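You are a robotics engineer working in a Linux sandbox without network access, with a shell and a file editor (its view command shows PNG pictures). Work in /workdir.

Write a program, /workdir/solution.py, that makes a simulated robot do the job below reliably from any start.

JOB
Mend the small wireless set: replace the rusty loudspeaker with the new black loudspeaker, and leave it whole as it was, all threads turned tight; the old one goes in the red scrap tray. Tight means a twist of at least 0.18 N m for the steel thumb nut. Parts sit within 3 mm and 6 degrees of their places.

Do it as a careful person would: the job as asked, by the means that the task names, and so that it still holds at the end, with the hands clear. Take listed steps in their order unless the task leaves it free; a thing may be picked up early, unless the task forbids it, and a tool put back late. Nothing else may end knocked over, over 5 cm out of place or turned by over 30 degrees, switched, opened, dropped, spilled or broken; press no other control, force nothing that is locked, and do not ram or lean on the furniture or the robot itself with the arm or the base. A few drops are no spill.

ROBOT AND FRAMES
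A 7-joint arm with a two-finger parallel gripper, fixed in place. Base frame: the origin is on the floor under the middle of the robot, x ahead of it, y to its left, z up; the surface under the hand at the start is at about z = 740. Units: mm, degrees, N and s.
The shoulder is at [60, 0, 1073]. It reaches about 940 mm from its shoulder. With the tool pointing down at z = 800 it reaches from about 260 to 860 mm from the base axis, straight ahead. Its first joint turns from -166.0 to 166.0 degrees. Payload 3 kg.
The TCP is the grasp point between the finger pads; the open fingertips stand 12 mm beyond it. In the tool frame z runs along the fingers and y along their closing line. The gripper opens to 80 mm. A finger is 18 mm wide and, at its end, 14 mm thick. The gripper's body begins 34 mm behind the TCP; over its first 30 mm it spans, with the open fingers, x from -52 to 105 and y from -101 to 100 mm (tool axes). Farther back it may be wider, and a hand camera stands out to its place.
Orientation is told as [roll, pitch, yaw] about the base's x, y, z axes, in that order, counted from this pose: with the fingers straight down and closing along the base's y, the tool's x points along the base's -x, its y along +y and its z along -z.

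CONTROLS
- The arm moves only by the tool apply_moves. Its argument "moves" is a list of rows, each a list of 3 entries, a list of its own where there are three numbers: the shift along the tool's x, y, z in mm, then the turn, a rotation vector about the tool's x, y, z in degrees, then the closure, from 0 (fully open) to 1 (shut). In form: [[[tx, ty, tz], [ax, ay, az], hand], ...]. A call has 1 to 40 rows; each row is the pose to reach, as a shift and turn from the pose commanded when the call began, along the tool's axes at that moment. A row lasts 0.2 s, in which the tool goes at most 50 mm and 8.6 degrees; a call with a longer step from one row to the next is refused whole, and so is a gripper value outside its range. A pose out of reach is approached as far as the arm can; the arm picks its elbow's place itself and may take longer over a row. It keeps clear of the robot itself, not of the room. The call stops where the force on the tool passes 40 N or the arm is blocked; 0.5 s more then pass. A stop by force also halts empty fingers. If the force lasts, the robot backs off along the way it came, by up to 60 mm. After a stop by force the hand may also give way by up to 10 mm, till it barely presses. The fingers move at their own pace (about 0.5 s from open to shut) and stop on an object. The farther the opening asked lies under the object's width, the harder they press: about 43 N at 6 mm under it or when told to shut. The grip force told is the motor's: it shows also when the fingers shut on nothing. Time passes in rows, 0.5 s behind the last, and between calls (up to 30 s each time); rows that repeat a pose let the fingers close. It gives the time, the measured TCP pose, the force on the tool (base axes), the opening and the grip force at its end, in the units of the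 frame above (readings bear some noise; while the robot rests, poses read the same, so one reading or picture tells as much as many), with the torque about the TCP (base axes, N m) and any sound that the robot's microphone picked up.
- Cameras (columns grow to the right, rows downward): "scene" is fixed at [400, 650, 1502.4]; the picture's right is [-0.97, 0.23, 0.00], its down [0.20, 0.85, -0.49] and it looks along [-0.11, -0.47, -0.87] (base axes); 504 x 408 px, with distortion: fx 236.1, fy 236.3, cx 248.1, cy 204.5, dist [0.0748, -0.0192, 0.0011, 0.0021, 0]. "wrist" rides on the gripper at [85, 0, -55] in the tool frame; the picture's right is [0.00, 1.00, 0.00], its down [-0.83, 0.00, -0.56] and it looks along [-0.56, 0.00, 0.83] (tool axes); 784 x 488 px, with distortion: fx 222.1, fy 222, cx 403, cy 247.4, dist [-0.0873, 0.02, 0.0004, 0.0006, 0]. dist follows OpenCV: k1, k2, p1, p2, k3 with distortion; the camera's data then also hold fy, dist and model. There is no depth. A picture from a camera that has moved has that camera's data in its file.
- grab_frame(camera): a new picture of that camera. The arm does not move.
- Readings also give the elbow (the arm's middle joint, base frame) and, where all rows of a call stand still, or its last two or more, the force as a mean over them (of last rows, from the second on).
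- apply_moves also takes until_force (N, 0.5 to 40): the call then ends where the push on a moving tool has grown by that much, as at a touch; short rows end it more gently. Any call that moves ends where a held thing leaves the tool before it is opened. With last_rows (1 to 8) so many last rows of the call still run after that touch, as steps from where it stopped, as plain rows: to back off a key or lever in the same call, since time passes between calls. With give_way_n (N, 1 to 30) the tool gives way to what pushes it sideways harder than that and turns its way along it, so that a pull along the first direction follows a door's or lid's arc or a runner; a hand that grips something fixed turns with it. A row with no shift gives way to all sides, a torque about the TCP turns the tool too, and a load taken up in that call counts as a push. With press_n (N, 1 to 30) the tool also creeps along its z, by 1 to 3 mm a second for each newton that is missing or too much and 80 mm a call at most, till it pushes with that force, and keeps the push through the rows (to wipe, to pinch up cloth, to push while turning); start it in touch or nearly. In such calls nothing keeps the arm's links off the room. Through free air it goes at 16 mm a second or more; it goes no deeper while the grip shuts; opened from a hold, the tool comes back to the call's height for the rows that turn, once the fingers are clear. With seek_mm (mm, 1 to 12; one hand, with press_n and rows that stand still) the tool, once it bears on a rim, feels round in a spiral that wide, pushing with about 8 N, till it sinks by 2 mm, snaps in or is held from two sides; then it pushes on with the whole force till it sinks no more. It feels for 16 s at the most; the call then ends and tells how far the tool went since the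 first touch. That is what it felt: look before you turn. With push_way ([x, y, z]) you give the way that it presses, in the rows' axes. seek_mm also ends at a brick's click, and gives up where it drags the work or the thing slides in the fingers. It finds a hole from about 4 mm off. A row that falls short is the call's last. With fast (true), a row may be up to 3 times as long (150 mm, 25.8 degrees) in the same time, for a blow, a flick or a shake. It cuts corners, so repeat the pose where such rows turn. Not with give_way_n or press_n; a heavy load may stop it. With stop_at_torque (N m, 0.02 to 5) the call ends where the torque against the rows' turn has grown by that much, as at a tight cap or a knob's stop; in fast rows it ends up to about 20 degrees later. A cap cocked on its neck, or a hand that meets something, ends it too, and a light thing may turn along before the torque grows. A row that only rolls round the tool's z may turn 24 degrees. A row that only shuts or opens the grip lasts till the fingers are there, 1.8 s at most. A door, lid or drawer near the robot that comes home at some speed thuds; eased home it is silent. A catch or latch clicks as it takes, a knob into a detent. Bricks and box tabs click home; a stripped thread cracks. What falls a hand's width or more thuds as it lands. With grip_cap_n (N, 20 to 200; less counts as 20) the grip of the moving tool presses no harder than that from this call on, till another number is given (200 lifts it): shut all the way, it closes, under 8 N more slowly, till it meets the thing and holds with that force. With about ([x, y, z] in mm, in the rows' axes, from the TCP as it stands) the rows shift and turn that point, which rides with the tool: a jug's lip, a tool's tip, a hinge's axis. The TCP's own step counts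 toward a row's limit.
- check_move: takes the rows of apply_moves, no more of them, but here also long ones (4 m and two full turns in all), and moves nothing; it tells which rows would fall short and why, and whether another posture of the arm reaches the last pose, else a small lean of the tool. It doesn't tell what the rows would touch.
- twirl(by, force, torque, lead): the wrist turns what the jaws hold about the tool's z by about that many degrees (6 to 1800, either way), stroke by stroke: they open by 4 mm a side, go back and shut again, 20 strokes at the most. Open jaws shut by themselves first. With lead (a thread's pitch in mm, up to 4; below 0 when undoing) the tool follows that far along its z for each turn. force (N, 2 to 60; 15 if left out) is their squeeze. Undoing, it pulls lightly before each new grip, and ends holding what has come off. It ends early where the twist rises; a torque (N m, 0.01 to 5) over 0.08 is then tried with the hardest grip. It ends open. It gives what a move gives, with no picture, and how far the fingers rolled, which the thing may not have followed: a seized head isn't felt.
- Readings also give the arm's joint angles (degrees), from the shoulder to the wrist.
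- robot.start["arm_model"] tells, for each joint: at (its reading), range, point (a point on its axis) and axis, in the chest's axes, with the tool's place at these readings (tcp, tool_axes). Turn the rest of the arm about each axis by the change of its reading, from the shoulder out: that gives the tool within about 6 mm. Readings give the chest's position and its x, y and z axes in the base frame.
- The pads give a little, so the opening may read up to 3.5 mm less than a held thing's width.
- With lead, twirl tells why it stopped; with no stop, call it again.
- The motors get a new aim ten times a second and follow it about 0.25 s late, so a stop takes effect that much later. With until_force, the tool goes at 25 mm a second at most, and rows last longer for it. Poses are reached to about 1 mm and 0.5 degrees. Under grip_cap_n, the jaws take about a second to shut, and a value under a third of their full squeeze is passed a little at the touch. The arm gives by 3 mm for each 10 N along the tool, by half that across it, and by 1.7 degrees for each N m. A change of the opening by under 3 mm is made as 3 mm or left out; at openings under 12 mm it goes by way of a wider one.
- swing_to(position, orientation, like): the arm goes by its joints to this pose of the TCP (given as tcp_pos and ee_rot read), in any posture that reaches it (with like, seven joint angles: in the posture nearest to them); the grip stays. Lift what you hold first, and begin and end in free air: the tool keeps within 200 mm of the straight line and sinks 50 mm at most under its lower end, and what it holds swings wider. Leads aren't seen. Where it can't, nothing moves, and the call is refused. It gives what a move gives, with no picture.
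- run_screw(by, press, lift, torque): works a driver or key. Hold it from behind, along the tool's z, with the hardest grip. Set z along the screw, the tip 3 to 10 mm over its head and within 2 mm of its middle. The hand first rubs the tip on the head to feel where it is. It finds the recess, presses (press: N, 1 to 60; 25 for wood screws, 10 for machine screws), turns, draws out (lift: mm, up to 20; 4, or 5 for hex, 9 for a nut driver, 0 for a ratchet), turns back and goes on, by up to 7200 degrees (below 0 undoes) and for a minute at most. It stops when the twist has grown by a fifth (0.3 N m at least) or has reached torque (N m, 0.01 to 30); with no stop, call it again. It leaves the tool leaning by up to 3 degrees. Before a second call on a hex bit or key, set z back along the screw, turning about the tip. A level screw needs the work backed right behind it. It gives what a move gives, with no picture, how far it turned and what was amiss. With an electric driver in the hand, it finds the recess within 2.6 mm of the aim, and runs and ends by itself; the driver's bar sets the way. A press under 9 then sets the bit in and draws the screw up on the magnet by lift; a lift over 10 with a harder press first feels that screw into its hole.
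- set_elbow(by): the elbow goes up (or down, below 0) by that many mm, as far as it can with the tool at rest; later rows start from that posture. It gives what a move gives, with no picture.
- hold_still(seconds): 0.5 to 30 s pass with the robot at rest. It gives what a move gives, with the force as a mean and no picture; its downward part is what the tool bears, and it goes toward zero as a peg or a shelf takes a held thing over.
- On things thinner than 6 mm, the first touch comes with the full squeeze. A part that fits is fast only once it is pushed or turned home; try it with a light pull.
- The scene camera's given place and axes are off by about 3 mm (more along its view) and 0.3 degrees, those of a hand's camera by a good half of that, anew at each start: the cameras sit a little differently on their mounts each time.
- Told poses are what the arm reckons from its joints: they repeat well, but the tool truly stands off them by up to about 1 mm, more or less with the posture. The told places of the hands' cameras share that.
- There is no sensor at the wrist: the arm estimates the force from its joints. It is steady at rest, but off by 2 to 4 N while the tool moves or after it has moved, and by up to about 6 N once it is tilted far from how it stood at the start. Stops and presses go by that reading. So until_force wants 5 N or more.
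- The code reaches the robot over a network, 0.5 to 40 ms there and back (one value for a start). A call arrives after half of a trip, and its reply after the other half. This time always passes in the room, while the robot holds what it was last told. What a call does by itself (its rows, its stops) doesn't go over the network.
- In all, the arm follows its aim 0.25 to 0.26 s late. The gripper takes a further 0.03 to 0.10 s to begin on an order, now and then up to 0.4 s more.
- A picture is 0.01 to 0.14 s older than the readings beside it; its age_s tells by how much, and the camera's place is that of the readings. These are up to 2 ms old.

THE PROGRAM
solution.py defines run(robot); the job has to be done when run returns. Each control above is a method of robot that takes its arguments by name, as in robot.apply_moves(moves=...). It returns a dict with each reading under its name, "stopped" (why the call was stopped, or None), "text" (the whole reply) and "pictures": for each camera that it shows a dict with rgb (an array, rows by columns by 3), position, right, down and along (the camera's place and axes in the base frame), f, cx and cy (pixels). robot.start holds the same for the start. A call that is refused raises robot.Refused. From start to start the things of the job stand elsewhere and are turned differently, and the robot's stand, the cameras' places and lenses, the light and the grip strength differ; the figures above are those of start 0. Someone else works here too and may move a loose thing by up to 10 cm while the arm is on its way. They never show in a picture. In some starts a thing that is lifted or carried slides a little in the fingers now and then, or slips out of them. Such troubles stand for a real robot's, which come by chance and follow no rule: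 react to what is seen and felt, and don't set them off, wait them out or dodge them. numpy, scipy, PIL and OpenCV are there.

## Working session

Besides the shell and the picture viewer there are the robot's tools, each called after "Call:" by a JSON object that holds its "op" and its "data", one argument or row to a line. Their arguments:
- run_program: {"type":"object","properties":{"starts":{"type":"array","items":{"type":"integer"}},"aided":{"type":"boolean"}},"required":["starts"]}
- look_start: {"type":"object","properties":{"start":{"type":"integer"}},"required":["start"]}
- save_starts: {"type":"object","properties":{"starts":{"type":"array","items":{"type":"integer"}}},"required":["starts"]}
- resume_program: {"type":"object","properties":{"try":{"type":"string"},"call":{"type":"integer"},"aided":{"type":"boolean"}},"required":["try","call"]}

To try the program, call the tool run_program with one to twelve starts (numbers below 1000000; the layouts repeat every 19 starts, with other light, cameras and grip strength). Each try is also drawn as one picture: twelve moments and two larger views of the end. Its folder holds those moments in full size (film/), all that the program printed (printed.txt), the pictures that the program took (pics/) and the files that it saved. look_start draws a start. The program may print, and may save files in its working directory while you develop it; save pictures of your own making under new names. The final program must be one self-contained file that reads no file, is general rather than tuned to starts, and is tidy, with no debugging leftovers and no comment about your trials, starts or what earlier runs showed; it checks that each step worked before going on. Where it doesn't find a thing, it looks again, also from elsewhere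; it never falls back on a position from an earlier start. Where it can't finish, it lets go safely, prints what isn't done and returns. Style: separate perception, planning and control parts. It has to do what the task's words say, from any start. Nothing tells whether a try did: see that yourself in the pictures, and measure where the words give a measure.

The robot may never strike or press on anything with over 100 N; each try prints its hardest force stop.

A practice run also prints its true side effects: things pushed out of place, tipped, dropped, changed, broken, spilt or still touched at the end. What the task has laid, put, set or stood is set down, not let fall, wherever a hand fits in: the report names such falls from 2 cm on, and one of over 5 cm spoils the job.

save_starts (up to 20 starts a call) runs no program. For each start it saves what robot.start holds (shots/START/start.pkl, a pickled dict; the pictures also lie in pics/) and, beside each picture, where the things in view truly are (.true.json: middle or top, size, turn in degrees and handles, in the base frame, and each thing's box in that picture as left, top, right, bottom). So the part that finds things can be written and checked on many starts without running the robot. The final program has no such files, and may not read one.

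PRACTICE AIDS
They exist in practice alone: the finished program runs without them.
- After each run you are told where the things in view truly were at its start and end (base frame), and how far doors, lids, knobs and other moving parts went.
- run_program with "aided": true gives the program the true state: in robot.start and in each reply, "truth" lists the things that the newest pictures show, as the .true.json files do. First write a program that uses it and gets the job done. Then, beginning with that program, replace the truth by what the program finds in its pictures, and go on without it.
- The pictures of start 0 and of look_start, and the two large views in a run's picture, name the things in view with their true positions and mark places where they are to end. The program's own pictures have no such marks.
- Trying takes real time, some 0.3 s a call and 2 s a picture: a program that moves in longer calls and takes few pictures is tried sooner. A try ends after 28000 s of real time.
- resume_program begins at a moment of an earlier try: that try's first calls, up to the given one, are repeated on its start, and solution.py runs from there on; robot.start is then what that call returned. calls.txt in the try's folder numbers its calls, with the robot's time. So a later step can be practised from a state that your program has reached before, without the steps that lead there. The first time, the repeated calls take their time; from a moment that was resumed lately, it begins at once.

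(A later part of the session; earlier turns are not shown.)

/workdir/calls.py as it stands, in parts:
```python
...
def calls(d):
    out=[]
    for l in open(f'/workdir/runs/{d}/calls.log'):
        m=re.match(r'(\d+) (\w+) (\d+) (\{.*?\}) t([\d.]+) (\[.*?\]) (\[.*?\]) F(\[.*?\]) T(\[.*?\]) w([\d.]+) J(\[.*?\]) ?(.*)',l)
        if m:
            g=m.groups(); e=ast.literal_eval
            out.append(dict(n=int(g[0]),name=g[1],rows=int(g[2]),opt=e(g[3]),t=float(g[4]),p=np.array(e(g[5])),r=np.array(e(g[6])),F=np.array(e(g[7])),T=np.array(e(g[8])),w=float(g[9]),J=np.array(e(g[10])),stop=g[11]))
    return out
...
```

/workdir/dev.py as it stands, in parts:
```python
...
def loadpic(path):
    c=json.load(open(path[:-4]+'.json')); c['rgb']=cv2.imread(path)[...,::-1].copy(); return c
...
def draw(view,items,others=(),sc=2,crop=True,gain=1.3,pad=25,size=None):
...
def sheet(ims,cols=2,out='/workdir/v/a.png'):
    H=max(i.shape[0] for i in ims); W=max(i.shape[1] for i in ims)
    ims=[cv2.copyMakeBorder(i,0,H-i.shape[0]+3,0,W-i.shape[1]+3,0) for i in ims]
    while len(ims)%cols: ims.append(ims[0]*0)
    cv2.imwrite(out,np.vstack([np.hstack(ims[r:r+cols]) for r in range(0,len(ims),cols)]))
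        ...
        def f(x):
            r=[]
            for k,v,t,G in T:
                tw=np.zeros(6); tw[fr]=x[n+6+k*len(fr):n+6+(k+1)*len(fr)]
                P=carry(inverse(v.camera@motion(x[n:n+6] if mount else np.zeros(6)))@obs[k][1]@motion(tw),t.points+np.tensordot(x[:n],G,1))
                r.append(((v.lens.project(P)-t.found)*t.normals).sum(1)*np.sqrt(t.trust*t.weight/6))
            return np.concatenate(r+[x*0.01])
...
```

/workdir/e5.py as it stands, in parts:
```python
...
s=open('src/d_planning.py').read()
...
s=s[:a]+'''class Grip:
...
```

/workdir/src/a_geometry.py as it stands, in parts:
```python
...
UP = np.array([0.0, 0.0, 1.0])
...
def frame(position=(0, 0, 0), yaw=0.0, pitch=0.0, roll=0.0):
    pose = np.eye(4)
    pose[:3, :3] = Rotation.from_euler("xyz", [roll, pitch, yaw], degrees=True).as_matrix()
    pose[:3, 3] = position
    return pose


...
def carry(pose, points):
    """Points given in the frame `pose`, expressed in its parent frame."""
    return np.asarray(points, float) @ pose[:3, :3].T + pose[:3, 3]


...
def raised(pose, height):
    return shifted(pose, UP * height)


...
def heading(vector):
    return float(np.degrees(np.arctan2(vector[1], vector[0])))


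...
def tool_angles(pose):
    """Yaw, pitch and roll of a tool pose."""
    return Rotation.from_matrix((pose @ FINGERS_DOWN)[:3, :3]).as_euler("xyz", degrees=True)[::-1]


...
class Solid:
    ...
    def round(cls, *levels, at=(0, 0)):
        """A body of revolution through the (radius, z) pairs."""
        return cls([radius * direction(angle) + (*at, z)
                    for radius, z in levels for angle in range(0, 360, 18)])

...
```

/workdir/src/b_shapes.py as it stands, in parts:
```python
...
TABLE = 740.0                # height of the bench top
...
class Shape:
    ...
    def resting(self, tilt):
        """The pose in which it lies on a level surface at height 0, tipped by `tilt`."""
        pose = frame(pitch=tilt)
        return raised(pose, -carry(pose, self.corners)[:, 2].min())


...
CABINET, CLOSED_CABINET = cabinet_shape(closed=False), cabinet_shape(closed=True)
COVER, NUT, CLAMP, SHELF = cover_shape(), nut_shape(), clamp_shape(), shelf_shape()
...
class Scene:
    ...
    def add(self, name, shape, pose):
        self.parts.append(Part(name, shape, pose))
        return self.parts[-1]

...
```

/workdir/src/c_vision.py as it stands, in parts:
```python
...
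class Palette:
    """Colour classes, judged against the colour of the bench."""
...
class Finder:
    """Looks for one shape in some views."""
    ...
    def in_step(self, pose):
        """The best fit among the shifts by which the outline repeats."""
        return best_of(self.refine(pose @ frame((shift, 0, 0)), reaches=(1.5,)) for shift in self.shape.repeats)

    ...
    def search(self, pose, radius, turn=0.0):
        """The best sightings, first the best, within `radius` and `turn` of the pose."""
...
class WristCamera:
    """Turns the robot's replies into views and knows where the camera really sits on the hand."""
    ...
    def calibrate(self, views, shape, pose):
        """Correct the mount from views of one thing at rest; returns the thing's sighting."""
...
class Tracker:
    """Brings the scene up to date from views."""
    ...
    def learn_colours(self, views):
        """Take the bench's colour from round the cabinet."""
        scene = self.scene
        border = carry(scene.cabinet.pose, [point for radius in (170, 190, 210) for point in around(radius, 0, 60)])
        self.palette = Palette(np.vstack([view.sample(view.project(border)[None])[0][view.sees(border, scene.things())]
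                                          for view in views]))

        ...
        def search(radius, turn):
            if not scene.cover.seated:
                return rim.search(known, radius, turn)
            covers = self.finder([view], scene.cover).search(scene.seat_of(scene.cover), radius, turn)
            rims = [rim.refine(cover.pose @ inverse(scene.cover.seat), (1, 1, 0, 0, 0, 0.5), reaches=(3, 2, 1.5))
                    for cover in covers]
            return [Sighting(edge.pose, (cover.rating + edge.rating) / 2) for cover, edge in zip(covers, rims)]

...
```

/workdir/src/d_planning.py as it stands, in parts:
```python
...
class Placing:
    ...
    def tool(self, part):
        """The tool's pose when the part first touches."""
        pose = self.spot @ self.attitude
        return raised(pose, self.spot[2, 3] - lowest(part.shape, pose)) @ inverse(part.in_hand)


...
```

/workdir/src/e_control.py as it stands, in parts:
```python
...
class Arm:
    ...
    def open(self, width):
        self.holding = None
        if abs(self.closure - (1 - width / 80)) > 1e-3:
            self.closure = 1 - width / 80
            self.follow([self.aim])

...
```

```bash
cd /workdir; cat dev.py ul.py us.py test.sh build.sh; cat src/z_dev.py; cat tests/drop.py; ls tests
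```

```text
import json,pickle,glob,sys,time
exec(''.join(open(f).read() for f in sorted(glob.glob('/workdir/src/[a-d]_*.py'))))
np.set_printoptions(suppress=True, precision=2, linewidth=200)
def loadpic(path):
    c=json.load(open(path[:-4]+'.json')); c['rgb']=cv2.imread(path)[...,::-1].copy(); return c
_st=pickle.load(open('/workdir/shots/14/start.pkl','rb'))
M14=inverse(tool_frame(_st['tcp_pos'],*_st['ee_rot'][::-1]))@camera_pose(_st['pictures']['wrist'])
def old(name,width=80,fix=np.zeros(6)):
    r,n=name.split('/'); p=loadpic(f'/workdir/runs/{r}_start14/pics/{n}_wrist.png'); cam=camera_pose(p); tool=cam@inverse(M14)
    return View(p,cam@motion(fix),tool,[(hand_shape(width),tool)])
def draw(view,items,others=(),sc=2,crop=True,gain=1.3,pad=25,size=None):
    P=[]
    for shape,pose in items:
        t=Trace(view,shape,pose,1.5,others); px=view.project(carry(pose,t.points)); m=t.misses(view.lens,inverse(view.camera)@pose)
        P+=[(p,(0,255,0) if abs(e)<.7 and tr>.5 else (0,0,255)) for p,e,tr in zip(px,m,t.trust)]
    im=np.clip(view.image[...,::-1]*gain,0,255).astype(np.uint8); lo=np.zeros(2,int); hi=view.lens.size
    if crop and P:
        A=np.array([p for p,_ in P]); lo=np.maximum(A.min(0)-pad,0).astype(int); hi=np.minimum(A.max(0)+pad,hi).astype(int)
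    if size: sc=min(size/(hi-lo))
    im=cv2.resize(im[lo[1]:hi[1],lo[0]:hi[0]],None,fx=sc,fy=sc,interpolation=cv2.INTER_CUBIC)
    for p,c in P: cv2.circle(im,tuple((((p-lo+.5)*sc-.5)*8).astype(int)),8,c,-1,cv2.LINE_AA,3)
    return im
def sheet(ims,cols=2,out='/workdir/v/a.png'):
    H=max(i.shape[0] for i in ims); W=max(i.shape[1] for i in ims)
    ims=[cv2.copyMakeBorder(i,0,H-i.shape[0]+3,0,W-i.shape[1]+3,0) for i in ims]
    while len(ims)%cols: ims.append(ims[0]*0)
    cv2.imwrite(out,np.vstack([np.hstack(ims[r:r+cols]) for r in range(0,len(ims),cols)]))
def dims(make,D,keys,obs,spread=(5,5,0,0,0,5),it=4,mount=None):
    """obs: list of (views,pose,others). joint fit of dims and poses (and mount)."""
    D=dict(D); obs=[list(o) for o in obs]; spread=np.array(spread,float); fr=np.flatnonzero(spread)
    from scipy.optimize import least_squares
    fix=np.zeros(6)
    for reach in [5,3,2]+[1.5]*it:
        sh=make(D); T=[]
        for k,(views,pose,others) in enumerate(obs):
            for v in views:
                t=Trace(v,sh,pose,reach,others); eye=carry(inverse(pose),v.eye)
                G=[]
                for key in keys:
                    s2=make({**D,key:D[key]+1e-5}); hid=Shape.hides; Shape.hides=lambda s,e,p,g:np.zeros(len(p),bool)
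                    a=sh.outline(eye)[:,:3]; b=s2.outline(eye)[:,:3]; Shape.hides=hid
                    if len(a)!=len(b): G.append(t.points*0); continue
                    idx=np.argmin(np.linalg.norm(t.points[:,None]-a[None],axis=2),1); G.append((b-a)[idx]/1e-5)
                T.append((k,v,t,np.array(G).reshape(len(keys),len(t.points),3)))
        n=len(keys)
        def f(x):
            r=[]
            for k,v,t,G in T:
                tw=np.zeros(6); tw[fr]=x[n+6+k*len(fr):n+6+(k+1)*len(fr)]
                P=carry(inverse(v.camera@motion(x[n:n+6] if mount else np.zeros(6)))@obs[k][1]@motion(tw),t.points+np.tensordot(x[:n],G,1))
                r.append(((v.lens.project(P)-t.found)*t.normals).sum(1)*np.sqrt(t.trust*t.weight/6))
            return np.concatenate(r+[x*0.01])
        s=least_squares(f,np.zeros(n+6+len(fr)*len(obs)),loss='cauchy',f_scale=.25*reach); x=s.x
        for i,key in enumerate(keys): D[key]+=x[i]
        for k in range(len(obs)):
            tw=np.zeros(6); tw[fr]=x[n+6+k*len(fr):n+6+(k+1)*len(fr)]; obs[k][1]=obs[k][1]@motion(tw)
        if mount:
            for v in {id(v):v for _,v,_,_ in T}.values(): v.camera=v.camera@motion(x[n:n+6])
            fix=twist_of(motion(fix)@motion(x[n:n+6]))
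    print({k:round(float(D[k]),2) for k in keys},'med',round(np.median(abs(s.fun)),3),'fix',fix if mount else '')
    for o in obs: print('   ',o[1][:3,3],round(yaw_of(o[1]),2),round(tilt_of(o[1]),2))
    return D,[o[1] for o in obs],fix

class Run:
    def __init__(s,n,st="*"):
        s.dir=glob.glob(f'/workdir/runs/{int(n):03d}_start{st}')[0]; s.meta=pickle.load(open(s.dir+'/meta.pkl','rb')); s.pics=s.meta['pics']
        s.files=[f for f in sorted(glob.glob(s.dir+'/pics/*_wrist.png'),key=lambda f:int(f.split('/')[-1].split('_')[0]))][-len(s.pics):]
        s.palette=Palette(np.ones((1,3))); b=[p['bench'] for p in s.pics if p['bench'] is not None]
        if b: s.palette.bench=b[0]
        else: s.palette=None
    def view(s,k,mount=None):
        m=s.pics[k]; p=dict(m['pictures']['wrist']); p['rgb']=cv2.imread(s.files[k])[...,::-1].copy()
        tool=camera_pose(p)@inverse(s.meta['told'])
        return View(p,tool@(s.meta['mount'] if mount is None else mount),tool,[(hand_shape(round(m['grip_width'])),tool)])
    def truth(s,k,name=''): return [t for t in s.pics[k].get('truth',[]) if name in t['name']]
    def show(s,ks,cols=2,sc=1,out='/workdir/v/a.png'):
        ims=[]
        for k in ks:
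            im=cv2.resize(cv2.imread(s.files[k]),None,fx=sc,fy=sc,interpolation=cv2.INTER_AREA); cv2.putText(im,str(k),(5,20),0,.7,(0,255,255),2); ims.append(im)
        sheet(ims,cols,out)

def load_scene(r,k,bench_from=None):
    sc=Scene(); sh={'cabinet':CABINET,'back cover':COVER,'thumb nut':NUT,'new loudspeaker':NEW_SPEAKER,'old loudspeaker':OLD_SPEAKER,'scrap tray':TRAY,'shelf':SHELF,'clamp':CLAMP}
    for p in r.pics[k]['parts']:
        q=sc.add(p[0],sh[p[0]],p[1]); q.in_hand=p[2]; q.seated=p[3]
        if len(p)>4: q.astray,q.seat=p[4],p[5]
        elif q.seated: q.seat=inverse(sc.parts[0].pose)@q.pose
    g=lambda n:next((p for p in sc.parts if p.name==n),None)
    sc.cabinet,sc.cover,sc.tray=g('cabinet'),g('back cover'),g('scrap tray')
    try:
        b=BenchMap.__new__(BenchMap); b.__dict__.update(pickle.load(open(r.dir+'/bench.pkl','rb')))
        b.points=np.stack(np.broadcast_arrays(*np.meshgrid(b.AXIS,b.AXIS),TABLE),axis=-1); sc.bench=b
    except FileNotFoundError:
        sc.bench=BenchMap([r.view(i) for i in range(3)],r.palette,[(p.shape,p.pose) for p in sc.parts if p.kind in('cabinet','tray') or p.name[:3]=='new'])
    t=Tracker(sc); t.palette=r.palette
    return sc,t,Planner(sc,Kinematics(r.meta['start']))
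import sys,glob,json,numpy as np
d=glob.glob(f'runs/{sys.argv[1]}')[0]
C=[l.split() for l in open(d+'/calls.txt')]; G=[c for c in C if c[3]=='grab_frame']
F=sorted(glob.glob(d+'/pics/*_wrist.json'),key=lambda f:int(f.split('/')[-1].split('_')[0]))[-len(G):]
for k,(g,f) in enumerate(zip(G,F)):
    if k>=int(sys.argv[2]):
        j=json.load(open(f)); print(k,g[0],g[1],f.split('/')[-1][:-5],np.round(j['position']),np.round(j['along'],2))
import sys,glob,json,numpy as np,cv2
from dev import sheet
d=glob.glob(f'runs/{sys.argv[1]}')[0]
G=[c for c in (l.split() for l in open(d+'/calls.txt')) if c[3]=='grab_frame']
F=sorted(glob.glob(d+'/pics/*_wrist.png'),key=lambda f:int(f.split('/')[-1].split('_')[0]))[-len(G):]
ims=[]
for k in eval(sys.argv[2]):
    im=cv2.imread(F[k])[110:380,290:520]; im=np.clip(im*1.3,0,255).astype(np.uint8); cv2.putText(im,f'{k} {G[k][1]}',(3,15),0,.5,(0,255,255),1); ims.append(im)
sheet(ims,6,sys.argv[3] if len(sys.argv)>3 else '/workdir/v/a.png')
#!/bin/bash
cd /workdir; ./build.sh; cat tests/$1.py >> solution.py; python3 -m py_compile solution.py
#!/bin/bash
cd /workdir; if [ "$1" = final ]; then cat src/[a-f]_*.py > solution.py; else cat src/[a-f]_*.py src/z_dev.py > solution.py; fi; python3 -m py_compile solution.py && wc -l solution.py


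# ---- development logging
import pickle, time, traceback
np.set_printoptions(suppress=True, precision=2, linewidth=220)
TRUE={'nut':'steel thumb nut','cover':'midget back cover','shelf':'plywood shelf','clamp':'white speaker clamp','speaker':'loudspeaker','tray':'red scrap tray','cabinet':'midget radio cabinet'}
class Tap:
    def __init__(s,r): s.r=r; s.start=r.start; s.Refused=r.Refused; s.n=s.k=0; s.pics=[]; s.last=r.start; s.f=open('calls.log','w'); s.g=open('steps.log','w'); s.job=None; s.truth=[]
    def __getattr__(s,name):
        def call(**kw):
            rep=getattr(s.r,name)(**kw); s.n+=1; s.last={**s.last,**rep}; rep0=rep; rep=s.last; s.truth=rep.get('truth',[])
            o={k:v for k,v in kw.items() if k not in('moves','like','camera','position','orientation')}
            s.f.write(f"{s.n} {name[:5]} {len(kw.get('moves',()))} {o} t{rep['t']} {rep['tcp_pos']} {rep['ee_rot']} F{rep['wrist_force']} T{rep['wrist_torque']} w{rep['grip_width']} J{np.round(rep['joint angles']).astype(int).tolist()} {(rep['stopped'] or '')[:90]}\n"); s.f.flush()
            if name=='apply_moves' and not rep['stopped'] and 'short' in rep0['text']: s.say('!text',rep0['text'][:300].replace('\n',' '))
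            if name=='grab_frame':
                m={k:v for k,v in rep.items() if k!='pictures'}; m['pictures']={'wrist':{k:v for k,v in rep['pictures']['wrist'].items() if k!='rgb'}}; j=s.job
                m.update(n=s.n,mount=j.lookout.camera.mount,bench=j.tracker.palette.bench if j.tracker.palette else None,parts=[(p.name,p.pose,p.in_hand,p.seated,p.astray,p.seat) for p in j.scene.parts])
                s.pics.append(m)
            return rep0
        return call
    def say(s,*a):
        line=f"[{s.n} t{s.last['t']:.0f} p{len(s.pics)-1}] "+' '.join(map(str,a)); s.g.write(line+'\n'); s.g.flush(); s.f.write('   # '+' '.join(map(str,a))+'\n')
        if str(a[0]).startswith('!'):
            s.k+=1
            if s.k<8 or a[0][:2]=='!E': print(line[:130])
    def err(s,part,pose):
        c=carry(pose,(0,0,(part.shape.corners[:,2].max())/2))
        if part.kind=='cabinet': T=[t for t in s.truth if t['name']==TRUE['cabinet']]
        else: T=[t for t in s.truth if TRUE[part.kind] in t['name'] and 'centre' in t and 'goal' not in t['name']]
        if not T: return ''
        t=min(T,key=lambda t:np.linalg.norm(c-t['centre'])); tc=np.array(t['centre'])
        if part.kind=='cabinet': tc=tc+7*direction(t['yaw']+90)
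        return f"err{np.round(c-tc,1)} dyaw{wrap(yaw_of(pose)-t['yaw'],part.shape.symmetry or 360) if part.shape.symmetry or part.kind=='speaker' else 0:.1f} tilt{tilt_of(pose):.1f}/{t['tilt']}"
real_run=run
def run(robot):
    tap=Tap(robot); R=[]
    def hook(cls,name,after=None,before=None):
        f=getattr(cls,name)
        def g(self,*a,**k):
            if before: before(self,*a)
            r=f(self,*a,**k)
            if after: after(r,self,*a)
            return r
        setattr(cls,name,g)
    hook(Job,'__init__',lambda r,j,*a:setattr(tap,'job',j))
    hook(Finder,'refine',lambda r,*a:R.append(r.rating))
    def top():
        v=f"{max(R):.2f}/{len(R)}" if R else ''; R.clear(); return v
    clr=lambda *a:R.clear()
    cab=lambda t:(t.scene.cabinet.pose[:2,3],round(yaw_of(t.scene.cabinet.pose),2),tap.err(t.scene.cabinet,t.scene.cabinet.pose)[:22])
    hook(Tracker,'_spot_loose',lambda r,t,p,*a:tap.say(' loose',p.name,r,top(),p.pose[:3,3],tap.err(p,p.pose)),clr)
    hook(Tracker,'on_seat',lambda r,t,p,*a:tap.say(' seat',p.name,r,top(),twist_of(inverse(t.scene.seat_of(p))@p.pose),tap.err(p,p.pose)),clr)
    hook(Tracker,'spot_cabinet',lambda r,t,*a:tap.say('  cab',r,top(),*cab(t)),clr)
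    hook(Tracker,'follow_cabinet',lambda r,t,*a:tap.say('  cab+',top(),*cab(t)),clr)
    H={}
    def held(r,t,v):
        p=t.scene.held; d=twist_of(inverse(H[0])@p.in_hand)
        tap.say('!slid' if np.abs(d).max()>3 else ' held',p.name,top(),p.in_hand[:3,3],'d',d.round(1),'w',tap.job.arm.width,tap.err(p,v.tool@p.in_hand))
    hook(Tracker,'measure_held',held,lambda t,v:(R.clear(),H.update({0:t.scene.held.in_hand})))
    hook(Lookout,'_scan',lambda r,j,v,sh,*a:tap.say(' scan',sh.name,top(),len(v),r[:3,3],round(yaw_of(r),1)),clr)
    hook(WristCamera,'calibrate',lambda r,c,*a:tap.say(' calib',round(r.rating,2),twist_of(inverse(c.told_mount)@c.mount),r.pose[:3,3]))
    N=[0]
    hook(Arm,'settle',lambda r,a,t,*x:(N.__setitem__(0,N[0]+1),tap.say(' settle',a.pose[:3,3]-t[:3,3])))
    hook(Handler,'_thread',lambda r,h,*a:N[0]>1 and tap.say('!probes',h.scene.held.name,N[0]),lambda *a:N.__setitem__(0,0))
    hook(Arm,'shut',lambda r,a,*x:r or tap.say('!shut missed',a.width))
    hook(Handler,'_tighten',lambda r,a,*x:tap.say(' tighten',r))
    hook(Handler,'_reach_for',lambda r,h,p,t:r or tap.say('!reach again',p.name,p.pose[:3,3].round()))
    hook(BenchMap,'__init__',lambda r,b,*a:pickle.dump({k:v for k,v in b.__dict__.items() if k!='points'},open('bench.pkl','wb')))
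    for c,ns in((Job,('put_aside','fit','scrap','fasten','regroup','inspect')),(Handler,('take','park','insert','screw_down','lay_in_tray')),(Lookout,('search',))):
        for n in ns: hook(c,n,None,lambda j,*a,n=n:tap.say(n.upper(),a[0].name if a and hasattr(a[0],'name') else ''))
    hook(Handler,'_lower',lambda r,h,p:tap.say(' lower' if r else '!lower',r,p.spot[:3,3],'tilt',round(tilt_of(p.attitude)),'dz',round(h.arm.pose[2,3]-p.tool(h.scene.held)[2,3],1)))
    def trouble(self,*a): Exception.__init__(self,*a); tap.say('!TROUBLE',*a,tap.last['tcp_pos'])
    Trouble.__init__=trouble
    t0=time.process_time()
    try: main(Job(tap),tap) if 'main' in globals() else real_run(tap)
    except Exception: tap.say('!EXCEPTION'); print(traceback.format_exc()[-500:])
    tap.say('!END cpu',round(time.process_time()-t0)); cam=tap.job.lookout.camera
    pickle.dump(dict(start={k:v for k,v in robot.start.items() if k!='pictures'},told=cam.told_mount,mount=cam.mount,pics=tap.pics),open('meta.pkl','wb'))

def main(job,tap):
    rng=np.random.default_rng(); raw=tap.r; count={}; armed=[False]; Job.ATTEMPTS=9
    class Chaos:
        start=raw.start; Refused=raw.Refused
        def __getattr__(s,n): return getattr(raw,n)
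        def apply_moves(s,moves,**k):
            j=tap.job; p=j.scene.held
            if armed[0] and p is not None and p.small and count.get(id(p),0)<2:
                armed[0]=False
                P=np.array([carry(inverse(j.scene.cabinet.pose)@j.arm.pose,r[0]) for r in moves])
                ok=np.flatnonzero((np.abs(P[:,0])>190)|(np.abs(P[:,1])>155))
                if len(ok):
                    count[id(p)]=count.get(id(p),0)+1
                    i=max(0,int(rng.choice(ok))-2); c=max(0,1-(j.arm.width+9)/80)
                    m=[r if n<i else [r[0],r[1],c] for n,r in enumerate(moves[:i+3])]
                    rep=raw.apply_moves(moves=m,**k)
                    rep=raw.apply_moves(moves=[[[0,0,0],[0,0,0],1.0]]); rep['stopped']='the held thing left the tool'
                    tap.say('CHAOS',p.name,np.round(carry(inverse(j.scene.cabinet.pose),np.array(rep['tcp_pos']))),'w',rep['grip_width'])
                    return rep
            return raw.apply_moves(moves=moves,**k)
    tap.r=Chaos(); tap.k=4
    f=Handler.insert
    def insert(h):
        armed[0]=True
        return f(h)
    Handler.insert=insert
    real_run(tap)
chaos.py
chaosbig.py
cyc.py
cyc2.py
cyc3.py
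cyc4.py
cyc5.py
drop.py
ecc.py
offset.py
torque.py
```

```bash
cd /workdir; ls runs/043_start206 runs/043_start210; head -5 runs/043_start206/calls.txt; cat runs/043_start206/printed.txt; python3 ul.py 043_start206 92 | head -70
```

```text
runs/043_start206:
calls.txt
film
film.png
pics
printed.txt
solution.py

runs/043_start210:
calls.txt
film
film.png
pics
printed.txt
solution.py
1 2.1 s swing_to
2 2.1 s grab_frame
3 4.6 s swing_to
4 4.6 s grab_frame
5 7.6 s swing_to
Stopped: the hand cannot get at the thumb nut.  Not done: turn the thumb nuts tight; check the result.
92 404 594.9 450_wrist [690. 356. 988.] [-0.55 -0.14 -0.82]
93 406 596.5 452_wrist [689. 356. 939.] [-0.55 -0.14 -0.82]
94 416 607.4 462_wrist [688. 356. 990.] [-0.55 -0.14 -0.82]
95 420 611.4 467_wrist [402. 453. 920.] [-0.49 -0.28 -0.83]
96 422 613.1 469_wrist [402. 453. 840.] [-0.49 -0.28 -0.83]
97 427 618.5 474_wrist [400. 453. 835.] [-0.48 -0.28 -0.83]
98 434 630.5 481_wrist [ 293.  354. 1026.] [ 0.18  0.28 -0.94]
99 438 652.4 486_wrist [323. 454. 968.] [-0.21 -0.22 -0.95]
100 440 658.2 488_wrist [323. 454. 888.] [-0.21 -0.22 -0.95]
101 442 663.9 490_wrist [323. 454. 967.] [-0.21 -0.22 -0.95]
102 444 669.6 492_wrist [323. 454. 967.] [-0.21 -0.22 -0.95]
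103 448 678.6 496_wrist [267. 398. 920.] [ 0.4   0.4  -0.83]
104 452 688.5 501_wrist [324. 454. 967.] [-0.22 -0.21 -0.95]
105 454 693.9 503_wrist [324. 454. 967.] [-0.22 -0.21 -0.95]
106 456 699.9 505_wrist [324. 453. 887.] [-0.22 -0.21 -0.95]
107 461 709.6 510_wrist [323. 455. 882.] [-0.22 -0.22 -0.95]
108 463 716.1 512_wrist [392. 305. 803.] [-0.38  0.84 -0.39]
109 468 723.4 518_wrist [392. 304. 838.] [-0.38  0.84 -0.38]
110 470 732.5 520_wrist [386. 308. 872.] [-0.37  0.84 -0.4 ]
111 472 738.5 522_wrist [387. 308. 792.] [-0.37  0.84 -0.4 ]
112 477 752.2 527_wrist [387. 307. 787.] [-0.38  0.83 -0.4 ]
113 479 757.9 529_wrist [354. 398. 902.] [ 0.23 -0.14 -0.96]
114 484 765.2 535_wrist [354. 398. 936.] [ 0.23 -0.14 -0.96]
115 488 776.7 539_wrist [422. 359. 920.] [-0.49  0.28 -0.83]
116 494 793.4 545_wrist [ 309.  346. 1026.] [ 0.19  0.27 -0.94]
117 498 817.0 550_wrist [347. 396. 967.] [-0.08 -0.3  -0.95]
118 500 826.3 552_wrist [347. 398. 967.] [-0.08 -0.3  -0.95]
119 502 835.6 554_wrist [347. 398. 967.] [-0.08 -0.3  -0.95]
120 504 845.0 556_wrist [347. 398. 968.] [-0.08 -0.3  -0.95]
121 508 857.6 561_wrist [326. 320. 920.] [ 0.14  0.54 -0.83]
122 512 871.5 565_wrist [348. 396. 967.] [-0.08 -0.29 -0.95]
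123 514 880.6 567_wrist [347. 397. 968.] [-0.08 -0.29 -0.95]
124 516 890.1 569_wrist [347. 397. 888.] [-0.08 -0.29 -0.95]
125 521 903.1 575_wrist [346. 397. 882.] [-0.08 -0.29 -0.95]
126 523 909.6 577_wrist [440. 345. 798.] [-0.81  0.49 -0.33]
127 528 916.7 582_wrist [441. 346. 834.] [-0.8   0.49 -0.34]
128 530 926.2 584_wrist [437. 352. 872.] [-0.79  0.46 -0.4 ]
129 532 932.5 586_wrist [436. 352. 792.] [-0.79  0.46 -0.4 ]
130 537 942.1 591_wrist [436. 351. 787.] [-0.79  0.46 -0.4 ]
131 539 947.6 593_wrist [372. 385. 897.] [ 0.05 -0.02 -1.  ]
132 544 954.9 599_wrist [371. 385. 931.] [ 0.05 -0.02 -1.  ]
133 548 966.8 603_wrist [420. 360. 920.] [-0.49  0.28 -0.83]
134 554 983.3 609_wrist [ 305.  348. 1026.] [ 0.2   0.27 -0.94]
135 558 1005.8 614_wrist [344. 399. 968.] [-0.08 -0.3  -0.95]
136 560 1015.0 616_wrist [344. 399. 968.] [-0.08 -0.3  -0.95]
137 562 1023.6 618_wrist [344. 399. 968.] [-0.08 -0.3  -0.95]
138 566 1035.9 622_wrist [324. 321. 920.] [ 0.15  0.54 -0.83]
139 570 1049.0 626_wrist [344. 399. 968.] [-0.08 -0.29 -0.95]
140 572 1057.7 629_wrist [344. 399. 968.] [-0.08 -0.29 -0.95]
141 574 1067.0 631_wrist [344. 399. 888.] [-0.08 -0.29 -0.95]
142 579 1079.8 636_wrist [345. 400. 882.] [-0.08 -0.3  -0.95]
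143 581 1086.1 638_wrist [376. 297. 803.] [-0.23  0.9  -0.37]
144 583 1090.8 640_wrist [441. 346. 806.] [-0.79  0.47 -0.4 ]
145 585 1092.5 642_wrist [442. 346. 810.] [-0.78  0.46 -0.43]
146 590 1099.6 647_wrist [442. 346. 847.] [-0.77  0.46 -0.44]
147 594 1114.5 652_wrist [308. 376. 948.] [ 0.31  0.06 -0.95]
148 596 1123.6 654_wrist [308. 376. 868.] [ 0.31  0.06 -0.95]
149 601 1135.8 659_wrist [308. 376. 862.] [ 0.31  0.05 -0.95]
150 608 1144.0 666_wrist [ 329.  365. 1026.] [ 0.2   0.26 -0.94]
151 612 1165.2 670_wrist [344. 244. 967.] [-0.08 -0.29 -0.95]
152 614 1173.5 673_wrist [344. 241. 967.] [-0.08 -0.29 -0.95]
153 616 1182.2 675_wrist [344. 240. 888.] [-0.08 -0.29 -0.95]
154 618 1190.7 677_wrist [344. 240. 968.] [-0.08 -0.29 -0.95]
155 622 1202.7 681_wrist [324. 162. 920.] [ 0.14  0.54 -0.83]
156 626 1215.4 685_wrist [345. 240. 968.] [-0.08 -0.29 -0.95]
157 628 1223.8 687_wrist [344. 241. 888.] [-0.08 -0.29 -0.95]
158 630 1232.6 689_wrist [344. 241. 968.] [-0.08 -0.29 -0.95]
159 632 1241.1 692_wrist [344. 241. 967.] [-0.08 -0.29 -0.95]
160 636 1253.8 696_wrist [324. 163. 920.] [ 0.15  0.54 -0.83]
161 642 1269.0 702_wrist [ 294.  201. 1026.] [ 0.25  0.21 -0.94]
```

```bash
cd /workdir; cat runs/043_start210/printed.txt; python3 ul.py 043_start210 84 | head -50; cat src/e_control.py
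```

```text
Stopped: the part has left the fingers.  Not done: turn the thumb nuts tight; check the result.
84 364 564.0 408_wrist [ 761. -119.  927.] [-0.39  0.41 -0.83]
85 366 566.0 410_wrist [ 761. -119.  847.] [-0.39  0.41 -0.83]
86 371 573.3 415_wrist [ 759. -118.  843.] [-0.39  0.41 -0.83]
87 373 577.1 417_wrist [601. 164. 995.] [ 0.03  0.56 -0.83]
88 375 578.6 419_wrist [ 600.  164. 1000.] [ 0.03  0.56 -0.83]
89 377 580.8 421_wrist [601. 164. 952.] [ 0.03  0.56 -0.83]
90 389 594.7 434_wrist [603. 164. 972.] [ 0.03  0.56 -0.83]
91 394 600.2 439_wrist [191. 612. 925.] [-0.41 -0.38 -0.83]
92 396 602.2 441_wrist [191. 612. 845.] [-0.41 -0.38 -0.83]
93 401 607.8 446_wrist [192. 612. 840.] [-0.41 -0.38 -0.83]
94 403 612.7 448_wrist [693. 245. 991.] [-0.56  0.04 -0.83]
95 405 614.2 450_wrist [692. 244. 943.] [-0.56  0.04 -0.83]
96 425 633.8 471_wrist [691. 244. 992.] [-0.55  0.04 -0.83]
97 429 637.8 475_wrist [460. 458. 958.] [-0.07 -0.08 -0.99]
98 433 650.8 479_wrist [483. 497. 967.] [ 0.28  0.14 -0.95]
99 435 659.5 482_wrist [483. 498. 887.] [ 0.28  0.14 -0.95]
100 440 671.2 487_wrist [484. 496. 882.] [ 0.27  0.14 -0.95]
101 442 677.2 489_wrist [513. 439. 809.] [-0.88  0.18 -0.43]
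102 444 678.8 491_wrist [514. 439. 802.] [-0.91  0.19 -0.37]
103 449 685.8 496_wrist [513. 439. 837.] [-0.91  0.19 -0.37]
104 451 691.2 498_wrist [511. 449. 872.] [-0.89  0.19 -0.41]
105 453 697.1 501_wrist [511. 449. 792.] [-0.89  0.19 -0.41]
106 458 706.8 506_wrist [511. 448. 786.] [-0.9   0.18 -0.4 ]
107 460 712.5 508_wrist [415. 462. 903.] [ 0.27  0.08 -0.96]
108 465 719.9 513_wrist [414. 461. 936.] [ 0.27  0.08 -0.96]
109 469 729.6 517_wrist [492. 480. 920.] [-0.55 -0.11 -0.83]
110 475 743.0 524_wrist [ 368.  408. 1026.] [ 0.2   0.26 -0.94]
111 479 765.1 528_wrist [397. 456. 966.] [-0.21 -0.1  -0.97]
112 481 770.9 530_wrist [397. 456. 967.] [-0.21 -0.1  -0.97]
113 483 777.3 533_wrist [397. 456. 886.] [-0.21 -0.1  -0.97]
114 485 783.5 535_wrist [397. 457. 966.] [-0.21 -0.1  -0.97]
115 489 792.9 539_wrist [332. 424. 920.] [ 0.5   0.26 -0.83]
116 493 801.4 543_wrist [398. 457. 966.] [-0.21 -0.11 -0.97]
117 495 807.4 545_wrist [398. 457. 966.] [-0.21 -0.11 -0.97]
118 497 813.3 547_wrist [397. 458. 967.] [-0.21 -0.11 -0.97]
119 499 819.2 550_wrist [397. 458. 967.] [-0.21 -0.11 -0.97]
120 505 830.9 556_wrist [ 367.  408. 1026.] [ 0.2   0.26 -0.94]
121 509 853.9 560_wrist [397. 457. 966.] [-0.21 -0.1  -0.97]
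122 511 860.1 562_wrist [397. 457. 967.] [-0.21 -0.1  -0.97]
123 513 866.1 565_wrist [397. 457. 967.] [-0.21 -0.1  -0.97]
124 515 872.2 567_wrist [397. 457. 967.] [-0.21 -0.1  -0.97]
125 517 878.8 569_wrist [397. 457. 887.] [-0.21 -0.1  -0.97]
126 521 888.2 573_wrist [332. 424. 920.] [ 0.5   0.25 -0.83]
127 525 897.3 577_wrist [398. 456. 966.] [-0.21 -0.1  -0.97]
128 527 903.4 579_wrist [396. 456. 967.] [-0.21 -0.1  -0.97]
129 529 910.0 581_wrist [396. 456. 886.] [-0.21 -0.1  -0.97]
130 531 916.1 584_wrist [397. 456. 966.] [-0.21 -0.1  -0.97]
131 537 928.6 590_wrist [ 366.  408. 1026.] [ 0.2   0.27 -0.94]
132 541 951.5 594_wrist [397. 457. 966.] [-0.21 -0.11 -0.97]
133 545 961.2 598_wrist [332. 423. 920.] [ 0.5   0.26 -0.82]
# =============================================================================
# Control
# =============================================================================

def fractions(rows):
    """Shares of a move after each row, for a move worth `rows` full rows that starts and ends gently."""
    if rows <= 1:
        return np.ones(1)
    ends = [0.35, 0.7] if rows > 3 else [0.5]
    speeds = np.array(ends + [1.0] * max(0, int(np.ceil(rows - 2 * sum(ends)))) + ends[::-1])
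    return np.cumsum(speeds) / speeds.sum()


def along(corners, step, turn):
    """Poses, one a row, on the path through the corners; a row goes at most `step` mm and `turn` degrees."""
    legs = np.array([twist_of(inverse(a) @ b) for a, b in zip(corners, corners[1:])])
    rows = np.maximum(np.linalg.norm(legs[:, :3], axis=1) / step, np.linalg.norm(legs[:, 3:], axis=1) / turn) + 1e-6
    places = np.interp(fractions(rows.sum()) * rows.sum(), np.r_[0, np.cumsum(rows)], np.arange(len(corners)))
    return [corners[k] @ motion(legs[k] * (place - k))
            for place, k in zip(places, np.minimum(places.astype(int), len(legs) - 1))]


def straight(start, end, step=40.0, turn=8.0):
    return along([start, end], step, turn)


class Arm:
    """Moves the tool to poses given in the base frame."""

    FULL_GRIP = 200
    CLEAR = TABLE + STUD_TOP + 30       # things are carried with their foot at this height

    def __init__(self, robot, kinematics):
        self.robot, self.kinematics = robot, kinematics
        self.reading = robot.start
        self.aim = self.pose            # the pose last commanded
        self.closure = 0.0
        self.holding = None             # the least finger width at which the held part is still there

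    @property
    def pose(self):
        return tool_frame(self.reading["tcp_pos"], *self.reading["ee_rot"][::-1])

    @property
    def width(self):
        return self.reading["grip_width"]

    def _take_reading(self, reply):
        """Keep the reply; tells whether the call was stopped or fell short."""
        before, self.reading = self.pose, reply
        miss = twist_of(inverse(self.aim) @ self.pose)
        short = (bool(reply["stopped"]) or np.linalg.norm(miss[3:]) > 4.5
                 or np.linalg.norm(miss[:3]) > 7 + 0.02 * gap(before, self.pose))
        if short:
            self.aim = self.pose
        if self.holding and self.width < self.holding:
            self.holding = None
            raise Dropped("the part has left the fingers")
        return short

    def follow(self, poses, **options):
        """Go through the poses, one a row; tells whether the last one was reached without a stop."""
        while poses:
            twists = [twist_of(inverse(self.aim) @ pose) for pose in poses[:40]]
            count = next((k for k, twist in enumerate(twists) if np.linalg.norm(twist[3:]) > 170), len(twists))
            rows = [[twist[:3].tolist(), twist[3:].tolist(), self.closure] for twist in twists[:count]]
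            self.aim, poses = poses[count - 1], poses[count:]
            if self._take_reading(self.robot.apply_moves(moves=rows, **options)):
                return False
        return True

    def move(self, target, step=30.0):
        """A move through free air."""
        self._pass(straight(self.aim, target, step) + [target])

    def _pass(self, poses):
        if not self.follow(poses):
            raise Trouble("the arm was stopped on its way")

    def feel(self, target, force, step=2.0, **options):
        """A move that ends at a touch; tells whether there was one."""
        return not self.follow(straight(self.aim, target, step, turn=3.0), until_force=force, **options)

    def settle(self, target, hop=8.0, within=0.3):
        """Come down exactly to the target, making up for the joints' friction by small hops."""
        self.move(raised(target, hop))
        for attempt in range(3):
            if attempt:
                self.aim = self.pose
                self.follow(straight(self.aim, raised(target, hop), 10))
            else:
                self.aim = self.pose
            self.follow(straight(self.aim, target, 10))
            if gap(self.pose, target) < within:
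                break
        self.aim = raised(target, self.pose[2, 3] - target[2, 3])

    def travel(self, target, hanging=12.0):
        """Up, across and down to the target, with something `hanging` that far under the TCP."""
        start = self.aim
        if gap(start, target) < 25 and np.linalg.norm(twist_of(inverse(start) @ target)[3:]) < 10:
            return self.move(target, 40)
        height = self.CLEAR + hanging + (0 if self.holding else 45)
        first, last = (raised(pose, max(0, height - pose[2, 3])) for pose in (start, target))
        posture = self.kinematics.posture(last)
        if posture is None:
            last = self.kinematics.drawn_in(last)
            posture = self.kinematics.posture(last, spare=-np.inf)
        poses = straight(start, first) if first[2, 3] > start[2, 3] + 1 else []
        if not self.holding:
            self._pass(poses)
            poses = []
        if self.holding or not self._swing(last, posture):
            poses += self._arc(first, last, posture)
        if np.linalg.norm(last[:3, 3] - target[:3, 3]) > 1:
            poses += straight(last, target)
        if poses:
            self._pass(poses + [target])

    def _swing(self, target, posture):
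        """Go by the joints, which also sets the elbow upright again; tells whether there was a way."""
        try:
            reply = self.robot.swing_to(position=target[:3, 3].tolist(), orientation=tool_angles(target)[::-1].tolist(),
                                        like=posture.tolist())
        except self.robot.Refused:
            return False
        self.aim = target
        if self._take_reading(reply):
            raise Trouble("the arm was stopped on its way")
        return True

    def _arc(self, start, end, posture):
        """A path round the robot's base that stays in reach and within the range of the last joint."""
        postures = self.reading["joint angles"], posture
        ends = np.array([[*self.kinematics.polar(pose[:3, 3]), pose[2, 3], self.kinematics.twist(pose, joints[6]),
                          *tool_angles(pose)[1:]] for pose, joints in zip((start, end), postures)])

        def between(share):
            radius, bearing, height, twist, pitch, roll = ends[0] + share * (ends[1] - ends[0])
            return tool_frame(self.kinematics.place(radius, bearing, height), bearing - twist, pitch, roll)

        return along([start, *(self.kinematics.drawn_in(between(share)) for share in np.linspace(0, 1, 21)[1:-1]), end],
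                     44.0, 8.2)

    def open(self, width):
        self.holding = None
        if abs(self.closure - (1 - width / 80)) > 1e-3:
            self.closure = 1 - width / 80
            self.follow([self.aim])

    def shut(self, expected, force=FULL_GRIP):
        """Shut the fingers; tells whether they hold something of the expected width, or anything if that is None."""
        self.closure = 1.0
        self.follow([self.aim], grip_cap_n=force)
        if expected is None or self.width > expected + 2.5:
            self.follow([self.aim] * 3)
        if expected is None:
            self.holding = 4.0 if self.width > 4 else None
        else:
            self.holding = expected - 5 if abs(self.width - expected) < 2.5 else None
        return self.holding is not None

    def roll(self, angle, advance=0.0, step=24.0, **options):
        """Turn about the tool's z while advancing along it; returns the angle turned and whether it was stopped."""
        count = max(1, int(np.ceil(abs(angle) / step)))
        before = self.reading["joint angles"][6]
        for done in range(0, count, 40):
            shares = [k / count for k in range(1, min(count - done, 40) + 1)]
            rows = [[[0, 0, advance * share], [0, 0, angle * share], self.closure] for share in shares]
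            self.aim = self.aim @ motion((0, 0, advance * shares[-1], 0, 0, angle * shares[-1]))
            if self._take_reading(self.robot.apply_moves(moves=rows, **options)):
                return self.reading["joint angles"][6] - before, True
        return angle, False

    def roll_room(self):
        """How far the tool may roll backward and forward."""
        return self.kinematics.limits[6] + (16, -16) - self.reading["joint angles"][6]
```

```bash
cd /workdir; cat > un.py <<'E'
from dev import *
import os
class Un:
    def __init__(s,name):
        s.dir=glob.glob(f'/workdir/runs/{name}')[0]
        s.G=[c for c in (l.split() for l in open(s.dir+'/calls.txt')) if c[3]=='grab_frame']
        F=sorted(glob.glob(s.dir+'/pics/*_wrist.png'),key=lambda f:int(f.split('/')[-1].split('_')[0]))
        s.F=F[-len(s.G):]
        st=name.split('start')[1]
        start=pickle.load(open(f'/workdir/shots/{st}/start.pkl','rb'))
        s.start=start; s.cam=WristCamera(start)
        c=s.dir+'/cal.pkl'
        if os.path.exists(c): s.cam.mount,s.cover,b=pickle.load(open(c,'rb')); s.palette=Palette(np.ones((1,3))); s.palette.bench=b; return
        V=[s.view(k) for k in range(3,9)]
        pose=Finder(V[-1:],COVER).search(frame((*V[1].tool[:2,3],TABLE+96)),140,90)[0].pose
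        pose=s.cam.calibrate(V,COVER,pose).pose
        g=s.cam.calibrate(V,COVER,Finder(V,COVER).in_step(pose).pose); print('calib',g.rating)
        sc=Scene(); sc.cabinet=sc.add('cabinet',CABINET,raised(g.pose,-96)); t=Tracker(sc); t.learn_colours([s.view(k) for k in range(3)])
        s.palette=t.palette; s.cover=g.pose; pickle.dump((s.cam.mount,s.cover,s.palette.bench),open(c,'wb'))
    def view(s,k,w=80): return s.cam.view(loadpic(s.F[k]),w)
E
ls shots | tr '\n' ' '
```

```text
0 1 10 11 12 13 14 15 16 17 18 2 3 4 5 6 7 8 9 
```

Call:
{"op": "save_starts", "data": {
  "starts": [206,210]
}}

```text
shots/206: start.pkl, pics/000_scene.true.json, pics/000_wrist.true.json
shots/210: start.pkl, pics/000_scene.true.json, pics/000_wrist.true.json
```

```bash
cd /workdir; cat > u1.py <<'E'
from un import *
name=sys.argv[1]; u=Un(name); at=np.array(eval(sys.argv[2]),float); ks=eval(sys.argv[3])
ims=[]
for k in ks:
    v=u.view(k,44); f=Finder([v],NUT,u.palette)
    out=[]
    for tilt in (0,48,90,132,180):
        g=frame((*at,TABLE))@NUT.resting(tilt)
        b=f.search(g,40,180 if tilt%180 else 0)[0]; out.append((tilt,b))
    best=max(out,key=lambda o:o[1].rating)
    print(k,' '.join(f"{t}:{b.rating:.2f}@{carry(b.pose,UP*8)[:2].round().astype(int)}{round(heading(b.pose[:3,2])) if t%180 else ''}" for t,b in out))
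    im=draw(v,[(NUT,best[1].pose)],size=230,pad=14); cv2.putText(im,f'{k} {best[0]}',(3,15),0,.5,(0,255,255),1); ims.append(im)
sheet(ims,6)
E
python3 - <<'E'
from un import *
u=Un('043_start206')
for k in (96,100,106,108,109,111,112,113,114,115): print(k,u.view(k).tool[:3,3].round(),tool_angles(u.view(k).tool).round())
E
python3 u1.py 043_start206 "(322,412)" "range(98,107)"
```

```text
calib 0.9787447610474733
96 [327. 410. 784.] [-150.   -0.   -0.]
100 [330. 460. 786.] [45. 52. -0.]
106 [330. 460. 785.] [45. 52.  1.]
108 [350. 398. 804.] [114. -33.   1.]
109 [350. 397. 839.] [114. -33.   0.]
111 [345. 401. 791.] [114. -32.  -0.]
112 [345. 400. 786.] [115. -32.  -0.]
113 [343. 405. 801.] [150.  50.   1.]
114 [342. 405. 834.] [150.  50.   1.]
115 [347. 402. 865.] [150.   0.   0.]
98 0:0.82@[327 455] 48:0.73@[329 453]171 90:0.53@[329 455]43 132:0.67@[328 452]120 180:0.92@[328 457]
99 0:0.94@[327 457] 48:0.57@[327 455]92 90:0.44@[325 453]58 132:0.58@[326 456]44 180:0.41@[332 454]
100 0:0.38@[331 453] 48:0.45@[327 455]66 90:0.29@[325 456]30 132:0.51@[328 455]116 180:0.37@[330 453]
101 0:0.36@[323 453] 48:0.53@[326 455]58 90:0.43@[323 455]28 132:0.58@[329 456]141 180:0.46@[332 454]
102 0:0.35@[327 451] 48:0.54@[327 455]57 90:0.57@[331 454]137 132:0.57@[329 456]137 180:0.44@[332 454]
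103 0:0.72@[326 455] 48:0.65@[327 454]167 90:0.52@[328 453]166 132:0.59@[326 452]106 180:0.87@[328 457]
104 0:0.93@[327 457] 48:0.55@[326 455]57 90:0.41@[326 452]74 132:0.57@[326 456]46 180:0.44@[327 452]
105 0:0.93@[327 457] 48:0.59@[328 455]120 90:0.46@[327 453]88 132:0.57@[327 455]91 180:0.45@[332 454]
106 0:0.35@[330 452] 48:0.46@[333 457]173 90:0.45@[330 455]134 132:0.48@[328 455]103 180:0.39@[330 453]
```

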